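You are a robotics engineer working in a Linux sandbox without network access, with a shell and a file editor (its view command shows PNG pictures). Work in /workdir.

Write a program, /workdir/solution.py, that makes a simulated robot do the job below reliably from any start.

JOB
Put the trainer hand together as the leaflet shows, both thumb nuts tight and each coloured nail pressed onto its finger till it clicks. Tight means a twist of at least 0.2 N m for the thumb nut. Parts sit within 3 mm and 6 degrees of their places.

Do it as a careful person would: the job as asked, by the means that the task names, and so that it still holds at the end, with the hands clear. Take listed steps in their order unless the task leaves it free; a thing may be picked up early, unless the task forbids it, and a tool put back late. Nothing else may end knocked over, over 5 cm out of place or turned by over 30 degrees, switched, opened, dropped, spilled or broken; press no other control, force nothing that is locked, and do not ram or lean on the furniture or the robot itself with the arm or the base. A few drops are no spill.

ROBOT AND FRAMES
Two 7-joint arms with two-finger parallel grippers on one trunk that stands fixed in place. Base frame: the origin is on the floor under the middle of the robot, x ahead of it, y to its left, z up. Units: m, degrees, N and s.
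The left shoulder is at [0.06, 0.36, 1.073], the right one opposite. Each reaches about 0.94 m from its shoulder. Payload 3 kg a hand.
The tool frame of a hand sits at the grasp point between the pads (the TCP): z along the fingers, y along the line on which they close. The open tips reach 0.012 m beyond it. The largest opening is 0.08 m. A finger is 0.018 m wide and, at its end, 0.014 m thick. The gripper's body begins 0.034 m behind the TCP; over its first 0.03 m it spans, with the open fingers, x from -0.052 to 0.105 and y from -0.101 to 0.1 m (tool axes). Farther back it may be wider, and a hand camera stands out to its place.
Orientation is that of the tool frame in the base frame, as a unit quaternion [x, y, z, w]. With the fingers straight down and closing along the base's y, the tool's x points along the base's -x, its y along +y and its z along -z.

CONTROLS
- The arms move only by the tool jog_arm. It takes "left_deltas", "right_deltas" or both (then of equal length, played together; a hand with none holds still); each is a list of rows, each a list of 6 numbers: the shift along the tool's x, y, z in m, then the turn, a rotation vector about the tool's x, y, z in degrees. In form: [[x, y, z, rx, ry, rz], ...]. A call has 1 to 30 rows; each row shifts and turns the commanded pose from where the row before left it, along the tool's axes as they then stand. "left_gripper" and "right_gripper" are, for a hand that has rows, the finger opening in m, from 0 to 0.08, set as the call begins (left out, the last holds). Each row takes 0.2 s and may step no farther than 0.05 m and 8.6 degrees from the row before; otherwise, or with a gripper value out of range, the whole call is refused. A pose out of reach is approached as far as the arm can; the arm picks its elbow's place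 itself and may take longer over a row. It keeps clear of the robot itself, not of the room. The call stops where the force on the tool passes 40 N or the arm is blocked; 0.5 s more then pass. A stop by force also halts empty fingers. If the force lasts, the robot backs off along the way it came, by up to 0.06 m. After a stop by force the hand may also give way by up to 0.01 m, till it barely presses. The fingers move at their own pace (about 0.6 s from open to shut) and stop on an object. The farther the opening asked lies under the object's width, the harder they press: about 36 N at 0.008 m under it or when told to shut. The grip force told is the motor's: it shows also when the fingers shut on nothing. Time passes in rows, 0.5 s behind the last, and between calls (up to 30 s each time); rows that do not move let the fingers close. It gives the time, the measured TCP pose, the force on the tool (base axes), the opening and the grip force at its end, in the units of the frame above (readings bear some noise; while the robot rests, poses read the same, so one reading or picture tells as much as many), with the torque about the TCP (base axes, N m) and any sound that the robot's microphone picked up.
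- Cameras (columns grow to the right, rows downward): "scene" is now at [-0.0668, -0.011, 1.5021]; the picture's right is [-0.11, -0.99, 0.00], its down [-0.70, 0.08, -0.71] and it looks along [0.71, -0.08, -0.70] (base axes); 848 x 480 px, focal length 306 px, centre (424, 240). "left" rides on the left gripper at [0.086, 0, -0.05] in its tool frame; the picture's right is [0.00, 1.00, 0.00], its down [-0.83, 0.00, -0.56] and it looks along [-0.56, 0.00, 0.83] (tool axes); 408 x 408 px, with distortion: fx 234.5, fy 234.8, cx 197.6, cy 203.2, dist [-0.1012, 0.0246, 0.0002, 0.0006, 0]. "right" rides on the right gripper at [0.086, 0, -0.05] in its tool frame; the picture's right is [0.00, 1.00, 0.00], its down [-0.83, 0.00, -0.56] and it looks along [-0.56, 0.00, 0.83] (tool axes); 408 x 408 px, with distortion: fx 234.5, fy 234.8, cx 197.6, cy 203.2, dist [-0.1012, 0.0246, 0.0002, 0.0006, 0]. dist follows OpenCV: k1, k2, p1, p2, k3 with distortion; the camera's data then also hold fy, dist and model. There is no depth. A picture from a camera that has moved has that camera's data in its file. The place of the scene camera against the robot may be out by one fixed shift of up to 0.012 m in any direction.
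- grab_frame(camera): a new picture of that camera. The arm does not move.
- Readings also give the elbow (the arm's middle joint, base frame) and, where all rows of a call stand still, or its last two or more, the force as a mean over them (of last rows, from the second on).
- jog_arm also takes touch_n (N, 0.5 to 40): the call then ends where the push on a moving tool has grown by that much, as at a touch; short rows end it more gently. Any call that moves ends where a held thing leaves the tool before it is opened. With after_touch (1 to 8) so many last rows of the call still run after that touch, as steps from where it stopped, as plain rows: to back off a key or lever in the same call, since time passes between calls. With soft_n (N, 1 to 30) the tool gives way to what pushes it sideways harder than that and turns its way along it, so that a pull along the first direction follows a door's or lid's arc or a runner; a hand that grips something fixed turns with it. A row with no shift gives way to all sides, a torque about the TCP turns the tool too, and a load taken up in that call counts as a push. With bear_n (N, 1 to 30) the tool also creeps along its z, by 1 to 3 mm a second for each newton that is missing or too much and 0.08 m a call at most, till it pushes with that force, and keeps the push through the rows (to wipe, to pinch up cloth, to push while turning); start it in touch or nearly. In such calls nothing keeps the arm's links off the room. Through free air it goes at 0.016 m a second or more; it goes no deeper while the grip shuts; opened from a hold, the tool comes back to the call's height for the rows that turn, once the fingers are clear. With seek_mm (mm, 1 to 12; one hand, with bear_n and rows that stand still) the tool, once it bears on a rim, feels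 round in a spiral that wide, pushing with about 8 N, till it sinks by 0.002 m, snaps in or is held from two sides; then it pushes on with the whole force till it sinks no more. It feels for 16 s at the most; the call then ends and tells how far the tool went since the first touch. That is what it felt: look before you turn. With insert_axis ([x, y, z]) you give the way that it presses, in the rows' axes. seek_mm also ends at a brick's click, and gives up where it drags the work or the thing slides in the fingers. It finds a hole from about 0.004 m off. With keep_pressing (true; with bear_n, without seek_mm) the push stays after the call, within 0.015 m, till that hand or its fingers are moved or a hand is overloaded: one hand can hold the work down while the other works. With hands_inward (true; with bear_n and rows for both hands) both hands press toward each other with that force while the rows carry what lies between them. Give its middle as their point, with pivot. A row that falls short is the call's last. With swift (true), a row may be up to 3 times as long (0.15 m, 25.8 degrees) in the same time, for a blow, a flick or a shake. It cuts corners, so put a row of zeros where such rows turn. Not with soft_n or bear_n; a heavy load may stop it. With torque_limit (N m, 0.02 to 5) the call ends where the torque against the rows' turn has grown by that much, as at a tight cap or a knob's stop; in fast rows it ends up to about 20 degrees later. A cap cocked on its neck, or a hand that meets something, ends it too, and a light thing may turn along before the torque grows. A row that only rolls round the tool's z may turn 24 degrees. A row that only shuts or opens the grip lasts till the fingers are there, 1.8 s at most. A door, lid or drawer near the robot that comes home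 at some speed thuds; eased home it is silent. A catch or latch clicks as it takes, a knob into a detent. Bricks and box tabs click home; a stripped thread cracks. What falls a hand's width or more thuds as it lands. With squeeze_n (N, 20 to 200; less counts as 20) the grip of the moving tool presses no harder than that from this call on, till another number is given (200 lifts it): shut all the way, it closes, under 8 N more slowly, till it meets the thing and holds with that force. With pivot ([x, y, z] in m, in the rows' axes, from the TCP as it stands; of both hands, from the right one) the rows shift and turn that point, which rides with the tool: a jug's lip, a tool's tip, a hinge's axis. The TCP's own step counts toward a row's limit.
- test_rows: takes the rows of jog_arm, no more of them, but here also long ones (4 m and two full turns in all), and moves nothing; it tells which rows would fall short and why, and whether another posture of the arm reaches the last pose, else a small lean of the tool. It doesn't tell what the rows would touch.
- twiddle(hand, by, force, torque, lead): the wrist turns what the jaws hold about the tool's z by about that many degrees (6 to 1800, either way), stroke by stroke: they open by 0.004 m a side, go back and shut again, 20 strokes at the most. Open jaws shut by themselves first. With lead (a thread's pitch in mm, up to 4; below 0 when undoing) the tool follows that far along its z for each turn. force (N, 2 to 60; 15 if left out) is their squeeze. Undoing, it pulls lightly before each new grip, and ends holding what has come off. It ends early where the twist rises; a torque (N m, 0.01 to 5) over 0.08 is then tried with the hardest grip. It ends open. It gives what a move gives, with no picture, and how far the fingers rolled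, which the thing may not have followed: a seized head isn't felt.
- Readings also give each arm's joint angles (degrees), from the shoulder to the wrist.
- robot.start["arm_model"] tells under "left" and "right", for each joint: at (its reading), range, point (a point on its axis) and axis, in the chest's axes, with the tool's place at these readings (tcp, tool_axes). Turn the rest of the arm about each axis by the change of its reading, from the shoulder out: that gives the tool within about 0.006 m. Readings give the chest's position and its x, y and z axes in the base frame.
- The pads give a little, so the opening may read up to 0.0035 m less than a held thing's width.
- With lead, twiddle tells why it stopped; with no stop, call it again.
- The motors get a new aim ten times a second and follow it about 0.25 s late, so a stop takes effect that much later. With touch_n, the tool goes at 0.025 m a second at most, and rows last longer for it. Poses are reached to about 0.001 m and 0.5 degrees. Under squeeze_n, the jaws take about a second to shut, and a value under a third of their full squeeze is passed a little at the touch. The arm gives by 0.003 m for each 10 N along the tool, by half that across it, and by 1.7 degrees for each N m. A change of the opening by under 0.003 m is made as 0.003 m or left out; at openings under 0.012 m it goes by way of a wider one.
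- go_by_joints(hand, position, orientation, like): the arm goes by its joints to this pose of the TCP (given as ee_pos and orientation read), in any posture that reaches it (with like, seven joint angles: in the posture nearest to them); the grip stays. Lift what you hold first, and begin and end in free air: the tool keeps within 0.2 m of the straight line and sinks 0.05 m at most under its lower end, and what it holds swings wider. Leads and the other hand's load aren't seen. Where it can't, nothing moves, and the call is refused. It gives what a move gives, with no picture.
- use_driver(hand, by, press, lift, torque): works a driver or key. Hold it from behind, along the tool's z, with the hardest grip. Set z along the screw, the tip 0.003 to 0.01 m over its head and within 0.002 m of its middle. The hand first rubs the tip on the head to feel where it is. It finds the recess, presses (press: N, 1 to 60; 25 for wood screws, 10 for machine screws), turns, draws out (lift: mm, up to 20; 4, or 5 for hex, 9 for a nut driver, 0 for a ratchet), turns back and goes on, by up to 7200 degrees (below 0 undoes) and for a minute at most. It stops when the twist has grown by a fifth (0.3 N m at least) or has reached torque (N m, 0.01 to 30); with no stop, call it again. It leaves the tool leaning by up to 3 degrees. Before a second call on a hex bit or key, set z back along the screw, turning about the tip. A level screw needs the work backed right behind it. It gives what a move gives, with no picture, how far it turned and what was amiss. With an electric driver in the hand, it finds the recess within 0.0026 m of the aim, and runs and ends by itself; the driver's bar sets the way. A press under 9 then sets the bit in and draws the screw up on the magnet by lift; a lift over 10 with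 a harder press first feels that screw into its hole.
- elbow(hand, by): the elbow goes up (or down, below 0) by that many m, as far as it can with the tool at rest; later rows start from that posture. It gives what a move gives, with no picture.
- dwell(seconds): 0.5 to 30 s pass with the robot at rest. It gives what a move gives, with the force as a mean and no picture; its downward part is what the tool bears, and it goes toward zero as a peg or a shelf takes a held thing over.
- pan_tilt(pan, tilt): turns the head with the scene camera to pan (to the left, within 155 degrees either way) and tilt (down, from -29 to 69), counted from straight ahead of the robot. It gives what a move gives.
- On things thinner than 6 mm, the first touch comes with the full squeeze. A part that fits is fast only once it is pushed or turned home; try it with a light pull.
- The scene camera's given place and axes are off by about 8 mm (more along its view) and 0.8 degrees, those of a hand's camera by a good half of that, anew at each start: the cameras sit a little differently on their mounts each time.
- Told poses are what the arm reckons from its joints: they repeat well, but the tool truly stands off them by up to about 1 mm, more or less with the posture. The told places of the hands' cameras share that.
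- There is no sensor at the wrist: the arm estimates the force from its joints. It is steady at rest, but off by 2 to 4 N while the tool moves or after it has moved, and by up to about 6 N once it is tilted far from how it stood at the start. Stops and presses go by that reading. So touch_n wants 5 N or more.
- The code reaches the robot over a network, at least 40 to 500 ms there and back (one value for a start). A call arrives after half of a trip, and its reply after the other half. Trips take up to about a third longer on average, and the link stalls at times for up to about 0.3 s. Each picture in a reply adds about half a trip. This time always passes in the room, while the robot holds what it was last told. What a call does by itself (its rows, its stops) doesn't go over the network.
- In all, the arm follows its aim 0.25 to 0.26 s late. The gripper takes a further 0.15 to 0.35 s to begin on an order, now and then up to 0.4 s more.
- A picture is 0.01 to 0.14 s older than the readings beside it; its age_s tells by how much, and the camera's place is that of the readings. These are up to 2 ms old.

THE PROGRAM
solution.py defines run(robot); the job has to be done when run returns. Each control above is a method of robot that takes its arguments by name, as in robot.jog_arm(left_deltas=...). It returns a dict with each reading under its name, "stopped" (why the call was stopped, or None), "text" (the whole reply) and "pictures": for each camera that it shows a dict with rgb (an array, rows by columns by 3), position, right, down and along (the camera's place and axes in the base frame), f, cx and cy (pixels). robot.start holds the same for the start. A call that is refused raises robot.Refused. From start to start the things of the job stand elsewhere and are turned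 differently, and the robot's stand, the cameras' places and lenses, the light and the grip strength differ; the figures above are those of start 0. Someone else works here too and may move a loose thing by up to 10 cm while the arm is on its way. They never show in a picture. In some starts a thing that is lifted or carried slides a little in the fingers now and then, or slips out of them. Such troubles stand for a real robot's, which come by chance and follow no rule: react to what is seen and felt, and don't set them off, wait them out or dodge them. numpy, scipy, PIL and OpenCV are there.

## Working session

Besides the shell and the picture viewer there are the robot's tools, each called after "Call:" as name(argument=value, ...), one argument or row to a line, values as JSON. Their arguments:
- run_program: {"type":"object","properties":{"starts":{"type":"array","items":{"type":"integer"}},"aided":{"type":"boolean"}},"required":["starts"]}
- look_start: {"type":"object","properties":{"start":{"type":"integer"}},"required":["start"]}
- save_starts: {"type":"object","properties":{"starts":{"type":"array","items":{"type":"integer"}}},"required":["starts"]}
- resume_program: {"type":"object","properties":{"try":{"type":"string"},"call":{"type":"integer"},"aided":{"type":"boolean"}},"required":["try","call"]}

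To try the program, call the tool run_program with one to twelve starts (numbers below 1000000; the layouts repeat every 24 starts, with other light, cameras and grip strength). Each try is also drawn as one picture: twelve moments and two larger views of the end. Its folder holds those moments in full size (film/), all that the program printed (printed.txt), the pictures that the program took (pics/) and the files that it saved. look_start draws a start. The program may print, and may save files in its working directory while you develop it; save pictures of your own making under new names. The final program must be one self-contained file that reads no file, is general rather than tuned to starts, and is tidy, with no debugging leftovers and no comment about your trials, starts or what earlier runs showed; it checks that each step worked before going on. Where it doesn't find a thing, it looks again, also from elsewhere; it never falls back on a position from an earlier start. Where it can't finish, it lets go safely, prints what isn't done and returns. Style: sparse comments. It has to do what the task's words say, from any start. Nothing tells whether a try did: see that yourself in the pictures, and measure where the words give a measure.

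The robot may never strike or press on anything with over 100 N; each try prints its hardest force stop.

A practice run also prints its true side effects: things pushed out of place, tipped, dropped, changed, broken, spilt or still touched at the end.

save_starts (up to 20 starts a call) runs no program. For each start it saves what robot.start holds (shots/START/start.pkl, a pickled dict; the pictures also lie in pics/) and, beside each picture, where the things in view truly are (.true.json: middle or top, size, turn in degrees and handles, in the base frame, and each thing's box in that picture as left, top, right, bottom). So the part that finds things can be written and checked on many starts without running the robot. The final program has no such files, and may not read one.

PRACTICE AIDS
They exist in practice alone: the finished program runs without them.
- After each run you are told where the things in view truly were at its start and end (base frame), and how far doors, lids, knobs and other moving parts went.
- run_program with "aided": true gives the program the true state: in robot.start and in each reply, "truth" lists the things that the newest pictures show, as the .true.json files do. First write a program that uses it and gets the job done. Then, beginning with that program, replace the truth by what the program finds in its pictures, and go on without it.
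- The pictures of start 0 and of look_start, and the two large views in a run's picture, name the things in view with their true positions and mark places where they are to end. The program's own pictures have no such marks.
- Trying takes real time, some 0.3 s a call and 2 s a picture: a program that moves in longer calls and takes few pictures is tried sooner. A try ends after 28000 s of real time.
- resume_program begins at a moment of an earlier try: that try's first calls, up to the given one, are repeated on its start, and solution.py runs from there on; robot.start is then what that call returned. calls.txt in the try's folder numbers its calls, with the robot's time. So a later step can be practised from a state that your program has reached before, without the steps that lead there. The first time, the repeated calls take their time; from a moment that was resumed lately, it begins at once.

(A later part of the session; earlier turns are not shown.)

```bash
cd /workdir; cat > tab.py <<'E'
import json,glob,pickle
for s in range(24):
    d={}
    for f in glob.glob(f'shots/{s}/pics/*.true.json'):
        for t in json.load(open(f))['things']:
            d[(t['name'],tuple(t['centre']))]=t
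    st=pickle.load(open(f'shots/{s}/start.pkl','rb'))
    print('---',s,st['left_ee_pos'],st['right_ee_pos'],st['chest position'],st['head pan, tilt'])
    for k in sorted(d):
        t=d[k]; print('  %-22s'%t['name'],t['centre'],t['size'],t['yaw'],t['tilt'],t['foot_top_z'])
E
python3 tab.py | head -230
```

```text
--- 0 [0.5511, 0.1332, 1.0441] [0.4526, -0.2747, 1.047] [-0.0001, 0.0001, 1.073] [-6.5, 44.4]
  hand cushion           [0.88, 0.118, 0.76] [0.056, 0.11, 0.01] -90.0 0 [0.755, 0.765]
  purple trainer nail    [0.679, -0.33, 0.763] [0.016, 0.03, 0.006] -89.0 0 [0.76, 0.766]
  red trainer nail       [0.68, -0.43, 0.763] [0.016, 0.03, 0.006] -89.0 0 [0.76, 0.766]
  teal trainer nail      [0.678, -0.23, 0.763] [0.016, 0.03, 0.006] -89.0 0 [0.76, 0.766]
  thumb nut              [0.724, 0.145, 0.755] [0.026, 0.026, 0.014] -45.0 0 [0.748, 0.762]
  thumb nut              [0.789, 0.288, 0.755] [0.026, 0.026, 0.014] 94.0 0 [0.748, 0.762]
  trainer hand back      [0.878, 0.308, 0.76] [0.096, 0.113, 0.011] -90.0 0 [0.755, 0.766]
  trainer hand base      [0.79, -0.049, 0.777] [0.2, 0.22, 0.074] -101.0 0 [0.74, 0.814]
  trainer long finger    [0.788, -0.278, 0.763] [0.018, 0.103, 0.015] -89.0 0 [0.755, 0.77]
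  trainer medium finger  [0.789, -0.428, 0.763] [0.018, 0.089, 0.015] -89.0 0 [0.755, 0.77]
  trainer medium finger  [0.831, -0.223, 0.76] [0.018, 0.089, 0.015] -110.0 6 [0.748, 0.772]
  trainer palm           [0.878, 0.207, 0.766] [0.096, 0.113, 0.022] -90.0 0 [0.755, 0.776]
  trainer short finger   [0.787, -0.328, 0.762] [0.018, 0.073, 0.015] -89.0 0 [0.755, 0.77]
  trainer thumb          [0.788, -0.378, 0.762] [0.021, 0.075, 0.015] -89.0 0 [0.755, 0.77]
  wrist cuff             [0.715, 0.314, 0.755] [0.06, 0.028, 0.021] 169.0 8 [0.74, 0.769]
  yellow trainer nail    [0.678, -0.28, 0.763] [0.016, 0.03, 0.006] -89.0 0 [0.76, 0.766]
--- 1 [0.6784, 0.1445, 1.0189] [0.5889, -0.2862, 1.0355] [-0.0001, 0.0, 1.0731] [4.1, 42.8]
  hand cushion           [0.83, 0.218, 0.76] [0.056, 0.11, 0.01] -90.0 0 [0.755, 0.765]
  purple trainer nail    [0.703, -0.277, 0.763] [0.016, 0.03, 0.006] -86.0 0 [0.76, 0.766]
  red trainer nail       [0.709, -0.377, 0.763] [0.016, 0.03, 0.006] -86.0 0 [0.76, 0.766]
  teal trainer nail      [0.697, -0.178, 0.763] [0.016, 0.03, 0.006] -86.0 0 [0.76, 0.766]
  thumb nut              [0.675, 0.465, 0.749] [0.026, 0.026, 0.014] 34.0 13 [0.738, 0.76]
  thumb nut              [0.713, 0.294, 0.755] [0.026, 0.026, 0.014] 84.0 0 [0.748, 0.762]
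  trainer hand back      [0.828, 0.408, 0.76] [0.096, 0.113, 0.011] -90.0 0 [0.755, 0.766]
  trainer hand base      [0.738, 0.029, 0.777] [0.2, 0.22, 0.074] -70.0 0 [0.74, 0.814]
  trainer long finger    [0.809, -0.22, 0.763] [0.018, 0.103, 0.015] -86.0 0 [0.755, 0.77]
  trainer medium finger  [0.818, -0.37, 0.763] [0.018, 0.089, 0.015] -86.0 0 [0.755, 0.77]
  trainer medium finger  [0.877, -0.295, 0.756] [0.018, 0.089, 0.015] 11.0 0 [0.748, 0.763]
  trainer palm           [0.828, 0.307, 0.766] [0.096, 0.113, 0.022] -90.0 0 [0.755, 0.776]
  trainer short finger   [0.811, -0.27, 0.762] [0.018, 0.073, 0.015] -86.0 0 [0.755, 0.77]
  trainer thumb          [0.814, -0.32, 0.762] [0.021, 0.075, 0.015] -86.0 0 [0.755, 0.77]
  wrist cuff             [0.716, 0.373, 0.758] [0.06, 0.028, 0.021] 81.0 0 [0.748, 0.769]
  yellow trainer nail    [0.7, -0.227, 0.763] [0.016, 0.03, 0.006] -86.0 0 [0.76, 0.766]
--- 2 [0.5288, 0.1108, 1.0878] [0.4806, -0.325, 1.0357] [-0.0001, 0.0, 1.0729] [-3.7, 44.2]
  hand cushion           [0.827, 0.192, 0.76] [0.056, 0.11, 0.01] -93.0 0 [0.755, 0.765]
  purple trainer nail    [0.701, -0.31, 0.763] [0.016, 0.03, 0.006] -90.0 0 [0.76, 0.766]
  red trainer nail       [0.701, -0.41, 0.763] [0.016, 0.03, 0.006] -90.0 0 [0.76, 0.766]
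  teal trainer nail      [0.701, -0.21, 0.763] [0.016, 0.03, 0.006] -90.0 0 [0.76, 0.766]
  thumb nut              [0.713, 0.205, 0.755] [0.026, 0.026, 0.014] 0.0 0 [0.748, 0.762]
  thumb nut              [0.717, 0.267, 0.755] [0.026, 0.026, 0.014] 34.0 0 [0.748, 0.762]
  trainer hand back      [0.835, 0.382, 0.76] [0.096, 0.113, 0.011] -93.0 0 [0.755, 0.766]
  trainer hand base      [0.768, -0.022, 0.777] [0.2, 0.22, 0.074] -92.0 0 [0.74, 0.814]
  trainer long finger    [0.811, -0.26, 0.763] [0.018, 0.103, 0.015] -90.0 0 [0.755, 0.77]
  trainer medium finger  [0.638, -0.36, 0.748] [0.018, 0.089, 0.015] -5.0 0 [0.74, 0.755]
  trainer medium finger  [0.777, -0.152, 0.749] [0.018, 0.089, 0.015] 178.0 90 [0.74, 0.758]
  trainer palm           [0.83, 0.281, 0.766] [0.096, 0.113, 0.022] -93.0 0 [0.755, 0.776]
  trainer short finger   [0.809, -0.31, 0.762] [0.018, 0.073, 0.015] -90.0 0 [0.755, 0.77]
  trainer thumb          [0.81, -0.36, 0.762] [0.021, 0.075, 0.015] -90.0 0 [0.755, 0.77]
  wrist cuff             [0.659, 0.373, 0.755] [0.06, 0.028, 0.021] 127.0 8 [0.74, 0.769]
  yellow trainer nail    [0.701, -0.26, 0.763] [0.016, 0.03, 0.006] -90.0 0 [0.76, 0.766]
--- 3 [0.6207, 0.1756, 1.0289] [0.527, -0.4385, 1.0471] [-0.0001, 0.0002, 1.0731] [-2.8, 41.9]
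  hand cushion           [0.808, 0.113, 0.76] [0.056, 0.11, 0.01] -85.0 0 [0.755, 0.765]
  purple trainer nail    [0.701, -0.36, 0.763] [0.016, 0.03, 0.006] -90.0 0 [0.76, 0.766]
  red trainer nail       [0.701, -0.46, 0.763] [0.016, 0.03, 0.006] -90.0 0 [0.76, 0.766]
  teal trainer nail      [0.701, -0.26, 0.763] [0.016, 0.03, 0.006] -90.0 0 [0.76, 0.766]
  thumb nut              [0.652, 0.209, 0.755] [0.026, 0.026, 0.014] -172.0 0 [0.748, 0.762]
  thumb nut              [0.675, 0.16, 0.755] [0.026, 0.026, 0.014] -49.0 0 [0.748, 0.762]
  trainer hand back      [0.79, 0.303, 0.76] [0.096, 0.113, 0.011] -85.0 0 [0.755, 0.766]
  trainer hand base      [0.785, -0.062, 0.777] [0.2, 0.22, 0.074] -89.0 0 [0.74, 0.814]
  trainer long finger    [0.811, -0.31, 0.763] [0.018, 0.103, 0.015] -90.0 0 [0.755, 0.77]
  trainer medium finger  [0.644, -0.395, 0.749] [0.018, 0.089, 0.015] -85.0 90 [0.74, 0.758]
  trainer medium finger  [0.803, -0.249, 0.763] [0.018, 0.089, 0.015] -119.0 0 [0.755, 0.77]
  trainer palm           [0.799, 0.202, 0.766] [0.096, 0.113, 0.022] -85.0 0 [0.755, 0.776]
  trainer short finger   [0.809, -0.36, 0.762] [0.018, 0.073, 0.015] -90.0 0 [0.755, 0.77]
  trainer thumb          [0.81, -0.41, 0.762] [0.021, 0.075, 0.015] -90.0 0 [0.755, 0.77]
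  wrist cuff             [0.668, 0.307, 0.758] [0.06, 0.028, 0.021] 61.0 0 [0.748, 0.769]
  yellow trainer nail    [0.701, -0.31, 0.763] [0.016, 0.03, 0.006] -90.0 0 [0.76, 0.766]
--- 4 [0.4808, 0.0652, 0.9992] [0.5235, -0.3876, 1.0168] [0.0001, -0.0, 1.0732] [-3.2, 42.5]
  hand cushion           [0.812, 0.105, 0.76] [0.056, 0.11, 0.01] -95.0 0 [0.755, 0.765]
  purple trainer nail    [0.708, -0.362, 0.763] [0.016, 0.03, 0.006] -91.0 0 [0.76, 0.766]
  red trainer nail       [0.706, -0.462, 0.763] [0.016, 0.03, 0.006] -91.0 0 [0.76, 0.766]
  teal trainer nail      [0.71, -0.262, 0.763] [0.016, 0.03, 0.006] -91.0 0 [0.76, 0.766]
  thumb nut              [0.686, 0.244, 0.755] [0.026, 0.026, 0.014] -8.0 0 [0.748, 0.762]
  thumb nut              [0.72, 0.159, 0.755] [0.026, 0.026, 0.014] -9.0 0 [0.748, 0.762]
  trainer hand back      [0.828, 0.295, 0.76] [0.096, 0.113, 0.011] -95.0 0 [0.755, 0.766]
  trainer hand base      [0.766, -0.093, 0.777] [0.2, 0.22, 0.074] -91.0 0 [0.74, 0.814]
  trainer long finger    [0.818, -0.314, 0.763] [0.018, 0.103, 0.015] -91.0 0 [0.755, 0.77]
  trainer medium finger  [0.814, -0.464, 0.763] [0.018, 0.089, 0.015] -91.0 0 [0.755, 0.77]
  trainer medium finger  [0.815, -0.266, 0.763] [0.018, 0.089, 0.015] 69.0 0 [0.755, 0.77]
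  trainer palm           [0.819, 0.194, 0.766] [0.096, 0.113, 0.022] -95.0 0 [0.755, 0.776]
  trainer short finger   [0.816, -0.364, 0.762] [0.018, 0.073, 0.015] -91.0 0 [0.755, 0.77]
  trainer thumb          [0.815, -0.414, 0.762] [0.021, 0.075, 0.015] -91.0 0 [0.755, 0.77]
  wrist cuff             [0.674, 0.359, 0.755] [0.06, 0.028, 0.021] 75.0 8 [0.74, 0.769]
  yellow trainer nail    [0.709, -0.312, 0.763] [0.016, 0.03, 0.006] -91.0 0 [0.76, 0.766]
--- 5 [0.6403, 0.2022, 1.0253] [0.3157, -0.6932, 1.0096] [0.0001, 0.0, 1.073] [0.8, 42.7]
  blue trainer nail      [0.713, -0.367, 0.763] [0.016, 0.03, 0.006] -89.0 0 [0.76, 0.766]
  hand cushion           [0.839, 0.196, 0.76] [0.056, 0.11, 0.01] -86.0 0 [0.755, 0.765]
  purple trainer nail    [0.713, -0.317, 0.763] [0.016, 0.03, 0.006] -89.0 0 [0.76, 0.766]
  teal trainer nail      [0.712, -0.217, 0.763] [0.016, 0.03, 0.006] -89.0 0 [0.76, 0.766]
  thumb nut              [0.677, 0.259, 0.755] [0.026, 0.026, 0.014] -152.0 0 [0.748, 0.762]
  thumb nut              [0.73, 0.285, 0.755] [0.026, 0.026, 0.014] 157.0 0 [0.748, 0.762]
  trainer hand back      [0.823, 0.386, 0.76] [0.096, 0.113, 0.011] -86.0 0 [0.755, 0.766]
  trainer hand base      [0.734, -0.016, 0.777] [0.2, 0.22, 0.074] -71.0 0 [0.74, 0.814]
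  trainer long finger    [0.822, -0.266, 0.763] [0.018, 0.103, 0.015] -89.0 0 [0.755, 0.77]
  trainer medium finger  [0.644, -0.366, 0.748] [0.018, 0.089, 0.015] 177.0 0 [0.74, 0.755]
  trainer medium finger  [0.903, -0.334, 0.756] [0.018, 0.089, 0.015] -154.0 0 [0.748, 0.763]
  trainer palm           [0.831, 0.285, 0.766] [0.096, 0.113, 0.022] -86.0 0 [0.755, 0.776]
  trainer short finger   [0.82, -0.341, 0.763] [0.018, 0.073, 0.015] 88.0 0 [0.755, 0.77]
  trainer thumb          [0.798, -0.416, 0.761] [0.021, 0.075, 0.015] -26.0 18 [0.746, 0.776]
  wrist cuff             [0.681, 0.379, 0.758] [0.06, 0.028, 0.021] 91.0 0 [0.748, 0.769]
  yellow trainer nail    [0.712, -0.267, 0.763] [0.016, 0.03, 0.006] -89.0 0 [0.76, 0.766]
--- 6 [0.5306, 0.0926, 1.0448] [0.5007, -0.361, 1.0227] [0.0001, -0.0001, 1.0729] [-2.8, 42.4]
  hand cushion           [0.837, 0.165, 0.76] [0.056, 0.11, 0.01] -87.0 0 [0.755, 0.765]
  purple trainer nail    [0.701, -0.31, 0.763] [0.016, 0.03, 0.006] -90.0 0 [0.76, 0.766]
  red trainer nail       [0.701, -0.41, 0.763] [0.016, 0.03, 0.006] -90.0 0 [0.76, 0.766]
  teal trainer nail      [0.701, -0.21, 0.763] [0.016, 0.03, 0.006] -90.0 0 [0.76, 0.766]
  thumb nut              [0.66, 0.248, 0.749] [0.026, 0.026, 0.014] -176.0 14 [0.739, 0.759]
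  thumb nut              [0.708, 0.288, 0.755] [0.026, 0.026, 0.014] 151.0 0 [0.748, 0.762]
  trainer hand back      [0.825, 0.355, 0.76] [0.096, 0.113, 0.011] -87.0 0 [0.755, 0.766]
  trainer hand base      [0.768, -0.025, 0.777] [0.2, 0.22, 0.074] -82.0 0 [0.74, 0.814]
  trainer long finger    [0.797, -0.256, 0.763] [0.018, 0.103, 0.015] 104.0 0 [0.755, 0.77]
  trainer medium finger  [0.796, -0.416, 0.763] [0.018, 0.089, 0.015] -81.0 0 [0.755, 0.77]
  trainer medium finger  [0.81, -0.21, 0.763] [0.018, 0.089, 0.015] -90.0 0 [0.755, 0.77]
  trainer palm           [0.83, 0.254, 0.766] [0.096, 0.113, 0.022] -87.0 0 [0.755, 0.776]
  trainer short finger   [0.758, -0.33, 0.756] [0.018, 0.073, 0.015] 166.0 0 [0.748, 0.763]
  trainer thumb          [0.639, -0.411, 0.748] [0.021, 0.075, 0.015] 144.0 0 [0.74, 0.755]
  wrist cuff             [0.653, 0.334, 0.755] [0.06, 0.028, 0.021] -2.0 8 [0.74, 0.769]
  yellow trainer nail    [0.701, -0.26, 0.763] [0.016, 0.03, 0.006] -90.0 0 [0.76, 0.766]
--- 7 [0.4797, 0.0736, 1.0419] [0.4423, -0.2625, 1.0796] [-0.0, 0.0001, 1.0731] [0.8, 43.5]
  hand cushion           [0.82, 0.152, 0.76] [0.056, 0.11, 0.01] -90.0 0 [0.755, 0.765]
  purple trainer nail    [0.636, -0.31, 0.763] [0.016, 0.03, 0.006] -92.0 0 [0.76, 0.766]
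  red trainer nail       [0.634, -0.41, 0.763] [0.016, 0.03, 0.006] -92.0 0 [0.76, 0.766]
  teal trainer nail      [0.639, -0.21, 0.763] [0.016, 0.03, 0.006] -92.0 0 [0.76, 0.766]
  thumb nut              [0.659, 0.374, 0.755] [0.026, 0.026, 0.014] -87.0 0 [0.748, 0.762]
  thumb nut              [0.708, 0.174, 0.755] [0.026, 0.026, 0.014] -66.0 0 [0.748, 0.762]
  trainer hand back      [0.819, 0.343, 0.76] [0.096, 0.113, 0.011] -90.0 0 [0.755, 0.766]
  trainer hand base      [0.742, -0.022, 0.777] [0.2, 0.22, 0.074] -99.0 0 [0.74, 0.814]
  trainer long finger    [0.747, -0.263, 0.763] [0.018, 0.103, 0.015] -92.0 0 [0.755, 0.77]
  trainer medium finger  [0.742, -0.413, 0.763] [0.018, 0.089, 0.015] -92.0 0 [0.755, 0.77]
  trainer medium finger  [0.775, -0.168, 0.748] [0.018, 0.089, 0.015] -88.0 0 [0.74, 0.755]
  trainer palm           [0.819, 0.242, 0.766] [0.096, 0.113, 0.022] -90.0 0 [0.755, 0.776]
  trainer short finger   [0.744, -0.313, 0.762] [0.018, 0.073, 0.015] -92.0 0 [0.755, 0.77]
  trainer thumb          [0.743, -0.363, 0.762] [0.021, 0.075, 0.015] -92.0 0 [0.755, 0.77]
  wrist cuff             [0.609, 0.288, 0.75] [0.06, 0.028, 0.021] -86.0 180 [0.74, 0.761]
  yellow trainer nail    [0.638, -0.26, 0.763] [0.016, 0.03, 0.006] -92.0 0 [0.76, 0.766]
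--- 8 [0.4072, 0.0537, 1.0782] [0.59, -0.3527, 1.0498] [-0.0001, 0.0, 1.0729] [-4.9, 42.7]
  hand cushion           [0.842, 0.147, 0.76] [0.056, 0.11, 0.01] -89.0 0 [0.755, 0.765]
  purple trainer nail    [0.701, -0.31, 0.763] [0.016, 0.03, 0.006] -90.0 0 [0.76, 0.766]
  red trainer nail       [0.701, -0.41, 0.763] [0.016, 0.03, 0.006] -90.0 0 [0.76, 0.766]
  teal trainer nail      [0.701, -0.21, 0.763] [0.016, 0.03, 0.006] -90.0 0 [0.76, 0.766]
  thumb nut              [0.654, 0.198, 0.747] [0.026, 0.026, 0.014] -149.0 0 [0.74, 0.754]
  thumb nut              [0.748, 0.305, 0.755] [0.026, 0.026, 0.014] -135.0 0 [0.748, 0.762]
  trainer hand back      [0.837, 0.337, 0.76] [0.096, 0.113, 0.011] -89.0 0 [0.755, 0.766]
  trainer hand base      [0.756, -0.026, 0.777] [0.2, 0.22, 0.074] -80.0 0 [0.74, 0.814]
  trainer long finger    [0.796, -0.274, 0.763] [0.018, 0.103, 0.015] 85.0 0 [0.755, 0.77]
  trainer medium finger  [0.651, -0.33, 0.748] [0.018, 0.089, 0.015] 7.0 0 [0.74, 0.755]
  trainer medium finger  [0.91, -0.393, 0.752] [0.018, 0.089, 0.015] 163.0 17 [0.738, 0.765]
  trainer palm           [0.839, 0.236, 0.766] [0.096, 0.113, 0.022] -89.0 0 [0.755, 0.776]
  trainer short finger   [0.811, -0.319, 0.762] [0.018, 0.073, 0.015] 89.0 0 [0.755, 0.77]
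  trainer thumb          [0.821, -0.405, 0.763] [0.021, 0.075, 0.015] -141.0 0 [0.755, 0.77]
  wrist cuff             [0.652, 0.295, 0.75] [0.06, 0.028, 0.021] -100.0 0 [0.74, 0.761]
  yellow trainer nail    [0.701, -0.26, 0.763] [0.016, 0.03, 0.006] -90.0 0 [0.76, 0.766]
--- 9 [0.5308, 0.136, 0.9979] [0.5646, -0.2503, 0.9917] [-0.0001, 0.0, 1.0729] [5.9, 42.4]
  hand cushion           [0.83, 0.268, 0.76] [0.056, 0.11, 0.01] -90.0 0 [0.755, 0.765]
  purple trainer nail    [0.706, -0.229, 0.763] [0.016, 0.03, 0.006] -91.0 0 [0.76, 0.766]
  red trainer nail       [0.704, -0.329, 0.763] [0.016, 0.03, 0.006] -91.0 0 [0.76, 0.766]
  teal trainer nail      [0.707, -0.129, 0.763] [0.016, 0.03, 0.006] -91.0 0 [0.76, 0.766]
  thumb nut              [0.653, 0.292, 0.747] [0.026, 0.026, 0.014] 175.0 0 [0.74, 0.754]
  thumb nut              [0.66, 0.442, 0.751] [0.026, 0.026, 0.014] -75.0 49 [0.734, 0.768]
  trainer hand back      [0.828, 0.458, 0.76] [0.096, 0.113, 0.011] -90.0 0 [0.755, 0.766]
  trainer hand base      [0.752, 0.114, 0.777] [0.2, 0.22, 0.074] -88.0 0 [0.74, 0.814]
  trainer long finger    [0.83, -0.194, 0.763] [0.018, 0.103, 0.015] 91.0 0 [0.755, 0.77]
  trainer medium finger  [0.64, -0.238, 0.748] [0.018, 0.089, 0.015] 152.0 0 [0.74, 0.755]
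  trainer medium finger  [0.772, -0.357, 0.755] [0.018, 0.089, 0.015] 39.0 0 [0.748, 0.763]
  trainer palm           [0.828, 0.357, 0.766] [0.096, 0.113, 0.022] -90.0 0 [0.755, 0.776]
  trainer short finger   [0.8, -0.24, 0.763] [0.018, 0.073, 0.015] 88.0 0 [0.755, 0.77]
  trainer thumb          [0.813, -0.281, 0.762] [0.021, 0.075, 0.015] -91.0 0 [0.755, 0.77]
  wrist cuff             [0.665, 0.518, 0.75] [0.06, 0.028, 0.021] 52.0 0 [0.74, 0.761]
  yellow trainer nail    [0.707, -0.179, 0.763] [0.016, 0.03, 0.006] -91.0 0 [0.76, 0.766]
--- 10 [0.4174, 0.5817, 1.0844] [0.6102, -0.3345, 1.039] [0.0002, -0.0001, 1.0728] [3.3, 44.9]
  hand cushion           [0.824, 0.188, 0.76] [0.056, 0.11, 0.01] -90.0 0 [0.755, 0.765]
  purple trainer nail    [0.703, -0.311, 0.763] [0.016, 0.03, 0.006] -88.0 0 [0.76, 0.766]
  red trainer nail       [0.706, -0.411, 0.763] [0.016, 0.03, 0.006] -88.0 0 [0.76, 0.766]
  teal trainer nail      [0.7, -0.211, 0.763] [0.016, 0.03, 0.006] -88.0 0 [0.76, 0.766]
  thumb nut              [0.731, 0.239, 0.755] [0.026, 0.026, 0.014] 5.0 0 [0.748, 0.762]
  thumb nut              [0.913, 0.217, 0.747] [0.026, 0.026, 0.014] 7.0 0 [0.74, 0.754]
  trainer hand back      [0.821, 0.378, 0.76] [0.096, 0.113, 0.011] -90.0 0 [0.755, 0.766]
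  trainer hand base      [0.779, -0.02, 0.777] [0.2, 0.22, 0.074] -89.0 0 [0.74, 0.814]
  trainer long finger    [0.789, -0.238, 0.762] [0.018, 0.103, 0.015] -150.0 16 [0.747, 0.778]
  trainer medium finger  [0.815, -0.408, 0.763] [0.018, 0.089, 0.015] -88.0 0 [0.755, 0.77]
  trainer medium finger  [0.9, -0.456, 0.748] [0.018, 0.089, 0.015] -97.0 0 [0.74, 0.755]
  trainer palm           [0.822, 0.277, 0.766] [0.096, 0.113, 0.022] -90.0 0 [0.755, 0.776]
  trainer short finger   [0.641, -0.364, 0.752] [0.018, 0.073, 0.015] 121.0 8 [0.739, 0.764]
  trainer thumb          [0.813, -0.358, 0.762] [0.021, 0.075, 0.015] -88.0 0 [0.755, 0.77]
  wrist cuff             [0.721, 0.419, 0.755] [0.06, 0.028, 0.021] -134.0 8 [0.74, 0.769]
  yellow trainer nail    [0.702, -0.261, 0.763] [0.016, 0.03, 0.006] -88.0 0 [0.76, 0.766]
--- 11 [0.5659, 0.1879, 1.0241] [0.5676, -0.2695, 1.0339] [0.0001, 0.0001, 1.0729] [3.9, 44.7]
  hand cushion           [0.828, 0.223, 0.76] [0.056, 0.11, 0.01] -87.0 0 [0.755, 0.765]
  purple trainer nail    [0.652, -0.26, 0.763] [0.016, 0.03, 0.006] -94.0 0 [0.76, 0.766]
  red trainer nail       [0.645, -0.36, 0.763] [0.016, 0.03, 0.006] -94.0 0 [0.76, 0.766]
  teal trainer nail      [0.66, -0.161, 0.763] [0.016, 0.03, 0.006] -94.0 0 [0.76, 0.766]
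  thumb nut              [0.656, 0.253, 0.751] [0.026, 0.026, 0.014] -74.0 47 [0.734, 0.768]
  thumb nut              [0.727, 0.424, 0.755] [0.026, 0.026, 0.014] -67.0 0 [0.748, 0.762]
  trainer hand back      [0.815, 0.413, 0.76] [0.096, 0.113, 0.011] -87.0 0 [0.755, 0.766]
  trainer hand base      [0.762, 0.028, 0.777] [0.2, 0.22, 0.074] -111.0 0 [0.74, 0.814]
  trainer long finger    [0.765, -0.219, 0.763] [0.018, 0.103, 0.015] -94.0 0 [0.755, 0.77]
  trainer medium finger  [0.753, -0.368, 0.763] [0.018, 0.089, 0.015] -94.0 0 [0.755, 0.77]
  trainer medium finger  [0.764, -0.163, 0.763] [0.018, 0.089, 0.015] 102.0 0 [0.755, 0.77]
  trainer palm           [0.821, 0.312, 0.766] [0.096, 0.113, 0.022] -87.0 0 [0.755, 0.776]
  trainer short finger   [0.76, -0.269, 0.762] [0.018, 0.073, 0.015] -94.0 0 [0.755, 0.77]
  trainer thumb          [0.81, -0.323, 0.759] [0.021, 0.075, 0.015] -71.0 6 [0.748, 0.77]
  wrist cuff             [0.655, 0.388, 0.755] [0.06, 0.028, 0.021] -57.0 8 [0.74, 0.769]
  yellow trainer nail    [0.656, -0.211, 0.763] [0.016, 0.03, 0.006] -94.0 0 [0.76, 0.766]
--- 12 [0.6218, 0.1465, 1.0726] [0.5381, -0.2953, 0.9958] [-0.0001, 0.0001, 1.0729] [-0.4, 42.5]
  hand cushion           [0.823, 0.184, 0.76] [0.056, 0.11, 0.01] -90.0 0 [0.755, 0.765]
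  purple trainer nail    [0.705, -0.308, 0.763] [0.016, 0.03, 0.006] -92.0 0 [0.76, 0.766]
  red trainer nail       [0.702, -0.408, 0.763] [0.016, 0.03, 0.006] -92.0 0 [0.76, 0.766]
  teal trainer nail      [0.708, -0.208, 0.763] [0.016, 0.03, 0.006] -92.0 0 [0.76, 0.766]
  thumb nut              [0.671, 0.197, 0.755] [0.026, 0.026, 0.014] 108.0 0 [0.748, 0.762]
  thumb nut              [0.679, 0.328, 0.755] [0.026, 0.026, 0.014] -91.0 0 [0.748, 0.762]
  trainer hand back      [0.822, 0.374, 0.76] [0.096, 0.113, 0.011] -90.0 0 [0.755, 0.766]
  trainer hand base      [0.747, 0.007, 0.777] [0.2, 0.22, 0.074] -92.0 0 [0.74, 0.814]
  trainer long finger    [0.861, -0.357, 0.76] [0.018, 0.103, 0.015] -92.0 6 [0.747, 0.772]
  trainer medium finger  [0.811, -0.411, 0.763] [0.018, 0.089, 0.015] -92.0 0 [0.755, 0.77]
  trainer medium finger  [0.817, -0.211, 0.763] [0.018, 0.089, 0.015] -92.0 0 [0.755, 0.77]
  trainer palm           [0.822, 0.273, 0.766] [0.096, 0.113, 0.022] -90.0 0 [0.755, 0.776]
  trainer short finger   [0.809, -0.278, 0.763] [0.018, 0.073, 0.015] 130.0 0 [0.755, 0.77]
  trainer thumb          [0.661, -0.222, 0.748] [0.021, 0.075, 0.015] -178.0 0 [0.74, 0.755]
  wrist cuff             [0.683, 0.42, 0.755] [0.06, 0.028, 0.021] 66.0 8 [0.74, 0.769]
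  yellow trainer nail    [0.707, -0.258, 0.763] [0.016, 0.03, 0.006] -92.0 0 [0.76, 0.766]
--- 13 [0.5427, 0.1669, 1.0815] [0.4678, -0.2273, 1.0532] [0.0002, 0.0001, 1.0729] [-0.6, 42.2]
  hand cushion           [0.83, 0.218, 0.76] [0.056, 0.11, 0.01] -90.0 0 [0.755, 0.765]
  purple trainer nail    [0.701, -0.26, 0.763] [0.016, 0.03, 0.006] -90.0 0 [0.76, 0.766]
  red trainer nail       [0.701, -0.36, 0.763] [0.016, 0.03, 0.006] -90.0 0 [0.76, 0.766]
  teal trainer nail      [0.701, -0.16, 0.763] [0.016, 0.03, 0.006] -90.0 0 [0.76, 0.766]
  thumb nut              [0.653, 0.389, 0.747] [0.026, 0.026, 0.014] 162.0 0 [0.74, 0.754]
  thumb nut              [0.737, 0.371, 0.755] [0.026, 0.026, 0.014] -26.0 0 [0.748, 0.762]
  trainer hand back      [0.828, 0.408, 0.76] [0.096, 0.113, 0.011] -90.0 0 [0.755, 0.766]
  trainer hand base      [0.739, 0.034, 0.777] [0.2, 0.22, 0.074] -91.0 0 [0.74, 0.814]Traceback (most recent call last):
  File "/workdir/tab.py", line 10, in <module>
    t=d[k]; print('  %-22s'%t['name'],t['centre'],t['size'],t['yaw'],t['tilt'],t['foot_top_z'])
            ~~~~~^^^^^^^^^^^^^^^^^^^^^^^^^^^^^^^^^^^^^^^^^^^^^^^^^^^^^^^^^^^^^^^^^^^^^^^^^^^^^^
BrokenPipeError: [Errno 32] Broken pipe
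```

```bash
cd /workdir; python3 tab.py | tail -n +222 | grep -v -E "nail|cushion|hand back" | sed -e 's/\[0.018, 0...., 0.015\]//; s/\[0.026, 0.026, 0.014\]//; s/trainer //; s/  */ /g'
```

```text
--- 13 [0.5427, 0.1669, 1.0815] [0.4678, -0.2273, 1.0532] [0.0002, 0.0001, 1.0729] [-0.6, 42.2]
 thumb nut [0.653, 0.389, 0.747] 162.0 0 [0.74, 0.754]
 thumb nut [0.737, 0.371, 0.755] -26.0 0 [0.748, 0.762]
 hand base [0.739, 0.034, 0.777] [0.2, 0.22, 0.074] -91.0 0 [0.74, 0.814]
 long finger [0.811, -0.21, 0.763] -90.0 0 [0.755, 0.77]
 medium finger [0.652, -0.315, 0.748] 177.0 0 [0.74, 0.755]
 medium finger [0.851, -0.126, 0.755] 34.0 0 [0.748, 0.763]
 palm [0.828, 0.307, 0.766] [0.096, 0.113, 0.022] -90.0 0 [0.755, 0.776]
 short finger [0.809, -0.26, 0.762] -90.0 0 [0.755, 0.77]
 thumb [0.81, -0.31, 0.762] [0.021, 0.075, 0.015] -90.0 0 [0.755, 0.77]
 wrist cuff [0.657, 0.308, 0.755] [0.06, 0.028, 0.021] 163.0 8 [0.74, 0.769]
--- 14 [0.4819, 0.0551, 0.9952] [0.3785, -0.3483, 1.0973] [0.0002, -0.0002, 1.073] [-7.5, 44.0]
 thumb nut [0.663, 0.309, 0.751] -156.0 46 [0.734, 0.768]
 thumb nut [0.675, 0.106, 0.755] -38.0 0 [0.748, 0.762]
 hand base [0.747, -0.119, 0.777] [0.2, 0.22, 0.074] -93.0 0 [0.74, 0.814]
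 long finger [0.782, -0.371, 0.763] -82.0 0 [0.755, 0.77]
 medium finger [0.759, -0.274, 0.748] -75.0 0 [0.74, 0.755]
 medium finger [0.803, -0.52, 0.763] -82.0 0 [0.755, 0.77]
 palm [0.807, 0.165, 0.766] [0.096, 0.113, 0.022] -85.0 0 [0.755, 0.776]
 short finger [0.828, -0.417, 0.76] 91.0 7 [0.748, 0.772]
 thumb [0.731, -0.463, 0.756] [0.021, 0.075, 0.015] 4.0 0 [0.748, 0.763]
 wrist cuff [0.661, 0.218, 0.758] [0.06, 0.028, 0.021] 108.0 0 [0.748, 0.769]
--- 15 [0.605, 0.1058, 1.0594] [0.5615, -0.2638, 1.0756] [0.0002, -0.0, 1.073] [-0.2, 42.8]
 thumb nut [0.665, 0.165, 0.755] -21.0 0 [0.748, 0.762]
 thumb nut [0.683, 0.329, 0.755] -49.0 0 [0.748, 0.762]
 hand base [0.782, -0.001, 0.777] [0.2, 0.22, 0.074] -90.0 0 [0.74, 0.814]
 long finger [0.72, -0.249, 0.763] -86.0 0 [0.755, 0.77]
 medium finger [0.695, -0.181, 0.762] 57.0 0 [0.755, 0.77]
 medium finger [0.729, -0.398, 0.763] -86.0 0 [0.755, 0.77]
 palm [0.801, 0.261, 0.766] [0.096, 0.113, 0.022] -91.0 0 [0.755, 0.776]
 short finger [0.722, -0.299, 0.762] -86.0 0 [0.755, 0.77]
 thumb [0.725, -0.349, 0.762] [0.021, 0.075, 0.015] -86.0 0 [0.755, 0.77]
 wrist cuff [0.667, 0.413, 0.755] [0.06, 0.028, 0.021] -154.0 8 [0.74, 0.769]
--- 16 [0.5115, 0.1177, 1.073] [0.5145, -0.2699, 1.0235] [0.0001, -0.0003, 1.0732] [-0.2, 43.4]
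 thumb nut [0.666, 0.398, 0.75] 154.0 37 [0.734, 0.766]
 thumb nut [0.675, 0.227, 0.755] 48.0 0 [0.748, 0.762]
 hand base [0.748, -0.017, 0.777] [0.2, 0.22, 0.074] -95.0 0 [0.74, 0.814]
 long finger [0.811, -0.26, 0.763] -90.0 0 [0.755, 0.77]
 medium finger [0.728, -0.138, 0.747] -94.0 179 [0.739, 0.755]
 medium finger [0.81, -0.41, 0.763] -90.0 0 [0.755, 0.77]
 palm [0.831, 0.25, 0.766] [0.096, 0.113, 0.022] -92.0 0 [0.755, 0.776]
 short finger [0.638, -0.259, 0.752] 124.0 8 [0.739, 0.764]
 thumb [0.831, -0.347, 0.762] [0.021, 0.075, 0.015] -86.0 0 [0.755, 0.77]
 wrist cuff [0.659, 0.278, 0.755] [0.06, 0.028, 0.021] 7.0 8 [0.74, 0.769]
--- 17 [0.5605, 0.2368, 1.0499] [0.6022, -0.3036, 1.0345] [0.0001, -0.0, 1.0728] [0.5, 43.2]
 thumb nut [0.665, 0.252, 0.749] -175.0 14 [0.739, 0.759]
 thumb nut [0.669, 0.315, 0.755] -43.0 0 [0.748, 0.762]
 hand base [0.758, 0.087, 0.777] [0.2, 0.22, 0.074] 91.0 0 [0.74, 0.814]
 long finger [0.77, -0.156, 0.76] 134.0 7 [0.747, 0.773]
 medium finger [0.813, -0.317, 0.763] -87.0 0 [0.755, 0.77]
 medium finger [0.914, -0.217, 0.753] 102.0 7 [0.74, 0.766]
 palm [0.82, 0.374, 0.766] [0.096, 0.113, 0.022] -82.0 0 [0.755, 0.776]
 short finger [0.652, -0.281, 0.748] -161.0 0 [0.74, 0.755]
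 thumb [0.782, -0.25, 0.758] [0.021, 0.075, 0.015] -178.0 32 [0.746, 0.77]
 wrist cuff [0.692, 0.51, 0.755] [0.06, 0.028, 0.021] -111.0 8 [0.74, 0.769]
--- 18 [0.5654, 0.1723, 1.0927] [0.6052, -0.3183, 1.0411] [0.0001, 0.0, 1.0731] [-3.9, 43.5]
 thumb nut [0.664, 0.222, 0.75] -8.0 33 [0.735, 0.765]
 thumb nut [0.68, 0.299, 0.755] -87.0 0 [0.748, 0.762]
 hand base [0.763, -0.021, 0.777] [0.2, 0.22, 0.074] -88.0 0 [0.74, 0.814]
 long finger [0.811, -0.26, 0.763] -90.0 0 [0.755, 0.77]
 medium finger [0.803, -0.4, 0.763] 95.0 0 [0.755, 0.77]
 medium finger [0.833, -0.13, 0.748] -90.0 0 [0.74, 0.755]
 palm [0.831, 0.303, 0.766] [0.096, 0.113, 0.022] -87.0 0 [0.755, 0.776]
 short finger [0.647, -0.29, 0.748] 170.0 0 [0.74, 0.755]
 thumb [0.81, -0.36, 0.762] [0.021, 0.075, 0.015] -90.0 0 [0.755, 0.77]
 wrist cuff [0.696, 0.37, 0.758] [0.06, 0.028, 0.021] 38.0 0 [0.748, 0.769]
--- 19 [0.6527, 0.1996, 1.077] [0.5694, -0.3552, 1.0677] [-0.0001, 0.0001, 1.073] [-0.7, 42.6]
 thumb nut [0.687, 0.42, 0.747] 122.0 0 [0.74, 0.754]
 thumb nut [0.729, 0.164, 0.755] 75.0 0 [0.748, 0.762]
 hand base [0.778, -0.013, 0.777] [0.2, 0.22, 0.074] 6.0 0 [0.74, 0.814]
 long finger [0.626, -0.396, 0.747] -1.0 180 [0.739, 0.755]
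 medium finger [0.797, -0.195, 0.763] -87.0 0 [0.755, 0.77]
 medium finger [0.837, -0.402, 0.761] 97.0 8 [0.748, 0.775]
 palm [0.828, 0.257, 0.766] [0.096, 0.113, 0.022] -90.0 0 [0.755, 0.776]
 short finger [0.848, -0.25, 0.759] -58.0 7 [0.748, 0.771]
 thumb [0.805, -0.344, 0.762] [0.021, 0.075, 0.015] -87.0 0 [0.755, 0.77]
 wrist cuff [0.619, 0.17, 0.75] [0.06, 0.028, 0.021] -94.0 180 [0.74, 0.761]
--- 20 [0.4815, 0.0593, 1.0248] [0.5236, -0.3444, 1.0224] [-0.0001, -0.0001, 1.073] [-8.8, 45.1]
 thumb nut [0.652, 0.285, 0.755] -42.0 0 [0.748, 0.762]
 thumb nut [0.724, 0.187, 0.755] -108.0 0 [0.748, 0.762]
 hand base [0.769, -0.083, 0.777] [0.2, 0.22, 0.074] -78.0 0 [0.74, 0.814]
 long finger [0.807, -0.313, 0.763] -92.0 0 [0.755, 0.77]
 medium finger [0.64, -0.278, 0.748] 24.0 0 [0.74, 0.755]
 medium finger [0.808, -0.263, 0.763] -92.0 0 [0.755, 0.77]
 palm [0.814, 0.249, 0.766] [0.096, 0.113, 0.022] -87.0 0 [0.755, 0.776]
 short finger [0.804, -0.362, 0.762] -92.0 0 [0.755, 0.77]
 thumb [0.857, -0.459, 0.759] [0.021, 0.075, 0.015] -77.0 6 [0.747, 0.77]
 wrist cuff [0.653, 0.134, 0.755] [0.06, 0.028, 0.021] 35.0 8 [0.74, 0.769]
--- 21 [0.5738, 0.1911, 1.0438] [0.47, -0.231, 1.0117] [-0.0, 0.0001, 1.0731] [-0.5, 44.7]
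 thumb nut [0.652, 0.401, 0.747] 9.0 0 [0.74, 0.754]
 thumb nut [0.675, 0.291, 0.755] 113.0 0 [0.748, 0.762]
 hand base [0.742, 0.026, 0.777] [0.2, 0.22, 0.074] -91.0 0 [0.74, 0.814]
 long finger [0.789, -0.229, 0.762] 77.0 0 [0.755, 0.77]
 medium finger [0.71, -0.106, 0.749] 176.0 90 [0.74, 0.758]
 medium finger [0.8, -0.366, 0.763] -94.0 0 [0.755, 0.77]
 palm [0.828, 0.307, 0.766] [0.096, 0.113, 0.022] -90.0 0 [0.755, 0.776]
 short finger [0.79, -0.296, 0.763] 132.0 0 [0.755, 0.77]
 thumb [0.638, -0.286, 0.748] [0.021, 0.075, 0.015] -154.0 0 [0.74, 0.755]
 wrist cuff [0.727, 0.428, 0.758] [0.06, 0.028, 0.021] -17.0 0 [0.748, 0.769]
--- 22 [0.6397, 0.1788, 1.0604] [0.4491, -0.3048, 1.0383] [-0.0001, 0.0, 1.0731] [5.3, 45.7]
 thumb nut [0.693, 0.175, 0.755] -63.0 0 [0.748, 0.762]
 thumb nut [0.741, 0.315, 0.755] 145.0 0 [0.748, 0.762]
 hand base [0.774, -0.008, 0.777] [0.2, 0.22, 0.074] -101.0 0 [0.74, 0.814]
 long finger [0.736, -0.291, 0.756] 176.0 0 [0.748, 0.763]
 medium finger [0.819, -0.379, 0.763] -146.0 0 [0.755, 0.77]
 medium finger [0.886, -0.338, 0.755] -161.0 0 [0.748, 0.763]
 palm [0.829, 0.251, 0.766] [0.096, 0.113, 0.022] -90.0 0 [0.755, 0.776]
 short finger [0.806, -0.289, 0.762] -139.0 0 [0.755, 0.77]
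 thumb [0.64, -0.357, 0.748] [0.021, 0.075, 0.015] -11.0 0 [0.74, 0.755]
 wrist cuff [0.677, 0.407, 0.755] [0.06, 0.028, 0.021] -76.0 8 [0.74, 0.769]
--- 23 [0.654, 0.114, 1.0304] [0.5104, -0.2689, 1.0152] [-0.0, 0.0, 1.0731] [1.5, 43.2]
 thumb nut [0.666, 0.421, 0.747] 93.0 0 [0.74, 0.754]
 thumb nut [0.68, 0.155, 0.755] -156.0 0 [0.748, 0.762]
 hand base [0.77, -0.011, 0.777] [0.2, 0.22, 0.074] -175.0 0 [0.74, 0.814]
 long finger [0.736, -0.284, 0.763] -82.0 0 [0.755, 0.77]
 medium finger [0.696, -0.163, 0.748] -49.0 0 [0.74, 0.755]
 medium finger [0.796, -0.414, 0.76] -80.0 6 [0.748, 0.772]
 palm [0.828, 0.256, 0.766] [0.096, 0.113, 0.022] -90.0 0 [0.755, 0.776]
 short finger [0.742, -0.334, 0.762] -82.0 0 [0.755, 0.77]
 thumb [0.749, -0.383, 0.762] [0.021, 0.075, 0.015] -82.0 0 [0.755, 0.77]
 wrist cuff [0.692, 0.322, 0.758] [0.06, 0.028, 0.021] -60.0 0 [0.748, 0.769]
```

```bash
mkdir -p /workdir/dev; cd /workdir; cat > dev/lib0.py <<'E'
import numpy as np, pickle, json
from scipy.spatial.transform import Rotation as Rot
from PIL import Image

def down(yaw=0.0, pitch=0.0, roll=0.0):
    """Tool straight down; yaw about base z; pitch>0 swings the fingers away from the camera side."""
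    R0 = np.array([[-1., 0, 0], [0, 1, 0], [0, 0, -1]])
    return Rot.from_euler('z', yaw, degrees=True).as_matrix() @ R0 @ Rot.from_euler('y', -pitch, degrees=True).as_matrix() @ Rot.from_euler('x', roll, degrees=True).as_matrix()

class Rig:
    def __init__(s, robot):
        s.r = robot; s.last = robot.start; s.cmd = {}
        for h in ('left', 'right'): s.sync(h)
        s.n = 0
    def pose(s, h):
        return np.array(s.last[h + '_ee_pos'], float), Rot.from_quat(s.last[h + '_orientation']).as_matrix()
    def sync(s, h):
        s.cmd[h] = s.pose(h)
    def rows(s, p0, R0, p1, R1, step=0.04, astep=8.0, nmin=1):
        rv = Rot.from_matrix(R0.T @ R1).as_rotvec()
        n = max(nmin, int(np.ceil(np.linalg.norm(p1 - p0) / step)), int(np.ceil(np.degrees(np.linalg.norm(rv)) / astep)))
        out = []; R = R0
        for i in range(n):
            out.append(list(R.T @ (p1 - p0) / n) + list(np.degrees(rv) / n))
            R = R @ Rot.from_rotvec(rv / n).as_matrix()
        return [[float(x) for x in r] for r in out]
    def move(s, h, p, R=None, grip=None, step=0.04, **kw):
        p0, R0 = s.pose(h)
        if R is None: R = R0
        rows = s.rows(p0, R0, np.array(p, float), R, step)
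        while rows:
            a = {h + '_deltas': rows[:30]}; rows = rows[30:]
            if grip is not None: a[h + '_gripper'] = grip
            s.last = s.r.jog_arm(**a, **kw)
            if s.last['stopped']:
                print('stopped', s.last['stopped']); break
        q, Q = s.pose(h)
        print(h, 'to', np.round(p, 4), 'err', np.round((q - p) * 1000, 1), 'ang', round(np.degrees(Rot.from_matrix(Q.T @ R).magnitude()), 2), 'F', s.last[h + '_force'], 'gap', s.last[h + '_finger_gap'], 't', s.last['time_s'], 'pics', list(s.last.get('pictures', {})))
        return s.last
    def snap(s, h, name):
        r = s.r.grab_frame(camera=h)
        p = dict(r['pictures'][h]); p['truth'] = r.get('truth'); 
        if h != 'scene': p['tool'] = s.pose(h)
        pickle.dump(p, open(f'snap_{name}.pkl', 'wb'))
        Image.fromarray(p['rgb']).save(f'snap_{name}.png')
        return r
    def look(s, h, target, dist, yaw=0, elev=90):
        """camera looks at target from dist, with that elevation"""
        R = down(yaw, (90 - elev) - 34.2)
        along = R @ np.array([-0.562, 0, 0.827])
        cam = np.array(target) - dist * along
        p = cam - R @ np.array([0.086, 0, -0.05])
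        return s.move(h, p, R)
E
cat > dev/e1.py <<'E'
def run(robot):
    g = Rig(robot)
    print(robot.start.keys())
    r = g.look('left', [1.02, 0.0, 0.88], 0.36, 0, 35); print(r['text']); print(r.keys())
    r = g.snap('left', 'leaf1'); print(r['text'], r.keys())
    g.look('left', [1.02, 0.0, 0.88], 0.28, 0, 35); g.snap('left', 'leaf2')
    g.look('left', [0.79, -0.049, 0.76], 0.26, 0, 70); g.snap('left', 'base1')
    g.look('left', [0.79, -0.049, 0.76], 0.20, 0, 56); g.snap('left', 'base2')
    g.look('left', [0.86, 0.21, 0.76], 0.20, 0, 70); g.snap('left', 'plates')
    g.look('left', [0.74, 0.25, 0.76], 0.20, 0, 70); g.snap('left', 'nuts')
    g.look('right', [0.79, -0.33, 0.76], 0.2, 0, 70); g.snap('right', 'fingers')
    g.look('right', [0.68, -0.33, 0.76], 0.16, 0, 56); g.snap('right', 'nails')
E
cat dev/lib0.py dev/e1.py > solution.py
```

```text
(no output)
```

Call:
run_program(
  starts=[0],
  aided=true,
)

```text
start 0: the program ran to its end; ended at 17 s after 16 calls; force stops 0; side effects: none; picture: runs/004_start0/film.png
truly, at the start (base frame, m): trainer hand base middle [0.79, -0.049, 0.777], turned -101.0 degrees; hand cushion middle [0.88, 0.118, 0.76], turned -90.0 degrees; trainer palm middle [0.878, 0.207, 0.766], turned -90.0 degrees; trainer hand back middle [0.878, 0.308, 0.76], turned -90.0 degrees; wrist cuff middle [0.715, 0.314, 0.755], turned 169.0 degrees; trainer thumb middle [0.788, -0.378, 0.762], turned -89.0 degrees; trainer medium finger middle [0.831, -0.223, 0.76], turned -110.0 degrees; trainer long finger middle [0.788, -0.278, 0.763], turned -89.0 degrees; trainer medium finger middle [0.789, -0.428, 0.763], turned -89.0 degrees; trainer short finger middle [0.787, -0.328, 0.762], turned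 -89.0 degrees; thumb nut middle [0.724, 0.145, 0.755], turned -45.0 degrees; thumb nut middle [0.789, 0.288, 0.755], turned 94.0 degrees; purple trainer nail middle [0.679, -0.33, 0.763], turned -89.0 degrees; red trainer nail middle [0.68, -0.43, 0.763], turned -89.0 degrees; teal trainer nail middle [0.678, -0.23, 0.763], turned -89.0 degrees; yellow trainer nail middle [0.678, -0.28, 0.763], turned -89.0 degrees
truly, at the end (base frame, m): trainer hand base middle [0.79, -0.049, 0.777], turned -101.0 degrees; hand cushion middle [0.88, 0.118, 0.76], turned -90.0 degrees; trainer palm middle [0.878, 0.207, 0.766], turned -90.0 degrees; trainer hand back middle [0.878, 0.308, 0.76], turned -90.0 degrees; wrist cuff middle [0.715, 0.314, 0.755], turned 169.0 degrees; trainer thumb middle [0.788, -0.378, 0.762], turned -89.0 degrees; trainer medium finger middle [0.831, -0.223, 0.76], turned -110.0 degrees; trainer long finger middle [0.788, -0.278, 0.763], turned -89.0 degrees; trainer medium finger middle [0.789, -0.428, 0.763], turned -89.0 degrees; trainer short finger middle [0.787, -0.328, 0.762], turned -89.0 degrees; thumb nut middle [0.724, 0.145, 0.755], turned -45.0 degrees; thumb nut middle [0.789, 0.288, 0.755], turned 94.0 degrees; purple trainer nail middle [0.679, -0.33, 0.763], turned -89.0 degrees; red trainer nail middle [0.68, -0.43, 0.763], turned -89.0 degrees; teal trainer nail middle [0.678, -0.23, 0.763], turned -89.0 degrees; yellow trainer nail middle [0.678, -0.28, 0.763], turned -89.0 degrees
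left_ft_torque', 'left_finger_gap', 'left_grasp_force', 'left_joint angles', 'left_elbow', 'right_ee_pos', 'right_orientation', 'right_force', 'right_ft_torque', 'right_finger_gap', 'right_grasp_force', 'right_joint angles', 'right_elbow', 'chest position', 'chest axes', 'head pan, tilt', 'truth', 'pictures', 'arm_model'])
left to [0.8233 0.     1.0703] err [-0.5 -0.4 -0.4] ang 0.29 F [0.3, -1.4, -2.2] gap 0.08 t 2.4 pics []
time_s: 2.4
left_ee_pos: [0.8228, -0.0004, 1.0699]
left_orientation: [0.0, 0.984, 0.0, 0.178]
left_force: [0.3, -1.4, -2.2]
left_ft_torque: [0.29, -0.1, -0.08]
left_finger_gap: 0.08
left_grasp_force: 0.1
left_joint angles: [26.3, 54.4, 1.8, 40.8, -11.6, 66.7, 30.0]
left_elbow: [0.3321, 0.222, 1.1901]
right_ee_pos: [0.4526, -0.2749, 1.047]
right_orientation: [0.001, 1.0, 0.0, 0.0]
right_force: [-1.7, -0.1, 0.3]
right_ft_torque: [0.03, -0.2, -0.04]
right_finger_gap: 0.08
right_grasp_force: 0.1
right_joint angles: [6.7, -24.1, 5.4, 147.1, 2.6, 56.8, 10.2]
right_elbow: [0.006, -0.359, 1.3951]
left joints allow a turn about the tool's z of: [240.0, -90.0]
chest position: [-0.0001, -0.0, 1.073]
chest axes: [[1.0, -0.0001, 0.0], [0.0001, 1.0, 0.0001], [0.0, -0.0001, 1.0]]
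head pan, tilt: [-6.5, 44.4]
dict_keys(['stopped', 'text', 'time_s', 'left_ee_pos', 'left_orientation', 'left_force', 'left_ft_torque', 'left_finger_gap', 'left_grasp_force', 'left_joint angles', 'left_elbow', 'right_ee_pos', 'right_orientation', 'right_force', 'right_ft_torque', 'right_finger_gap', 'right_grasp_force', 'right_joint angles', 'right_elbow', "left joints allow a turn about the tool's z of", 'chest position', 'chest axes', 'head pan, tilt', 'truth', 'pictures'])
taken dict_keys(['stopped', 'text', 'taken', 'truth', 'pictures'])
left to [0.8888 0.     1.0244] err [-57.    0.9  39. ] ang 0.17 F [1.9, 0.3, -0.6] gap 0.08 t 3.7 pics []
left to [ 0.7722 -0.049   0.9347] err [ 56.8  48.9 123.3] ang 34.01 F [-0.9, -0.8, 0.2] gap 0.08 t 4.9 pics []
left to [ 0.764  -0.049   0.8755] err [10.6 10.3 36.6] ang 4.01 F [-0.6, 0.2, -0.9] gap 0.08 t 7.1 pics []
left to [0.8627 0.21   0.8784] err [ -76.  -211.8   29. ] ang 15.7 F [0.6, 1.1, -1.7] gap 0.08 t 8.6 pics []
left to [0.7427 0.25   0.8784] err [0.3 0.6 0.9] ang 0.22 F [2.2, 1.5, 1.0] gap 0.08 t 11.3 pics []
right to [ 0.7927 -0.33    0.8784] err [0.6 0.8 1.3] ang 0.23 F [0.7, 1.1, 2.6] gap 0.08 t 14.4 pics []
right to [ 0.6764 -0.33    0.8423] err [-1.3  0.  -1.2] ang 0.24 F [-1.2, -0.6, -0.2] gap 0.08 t 16.2 pics []
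```

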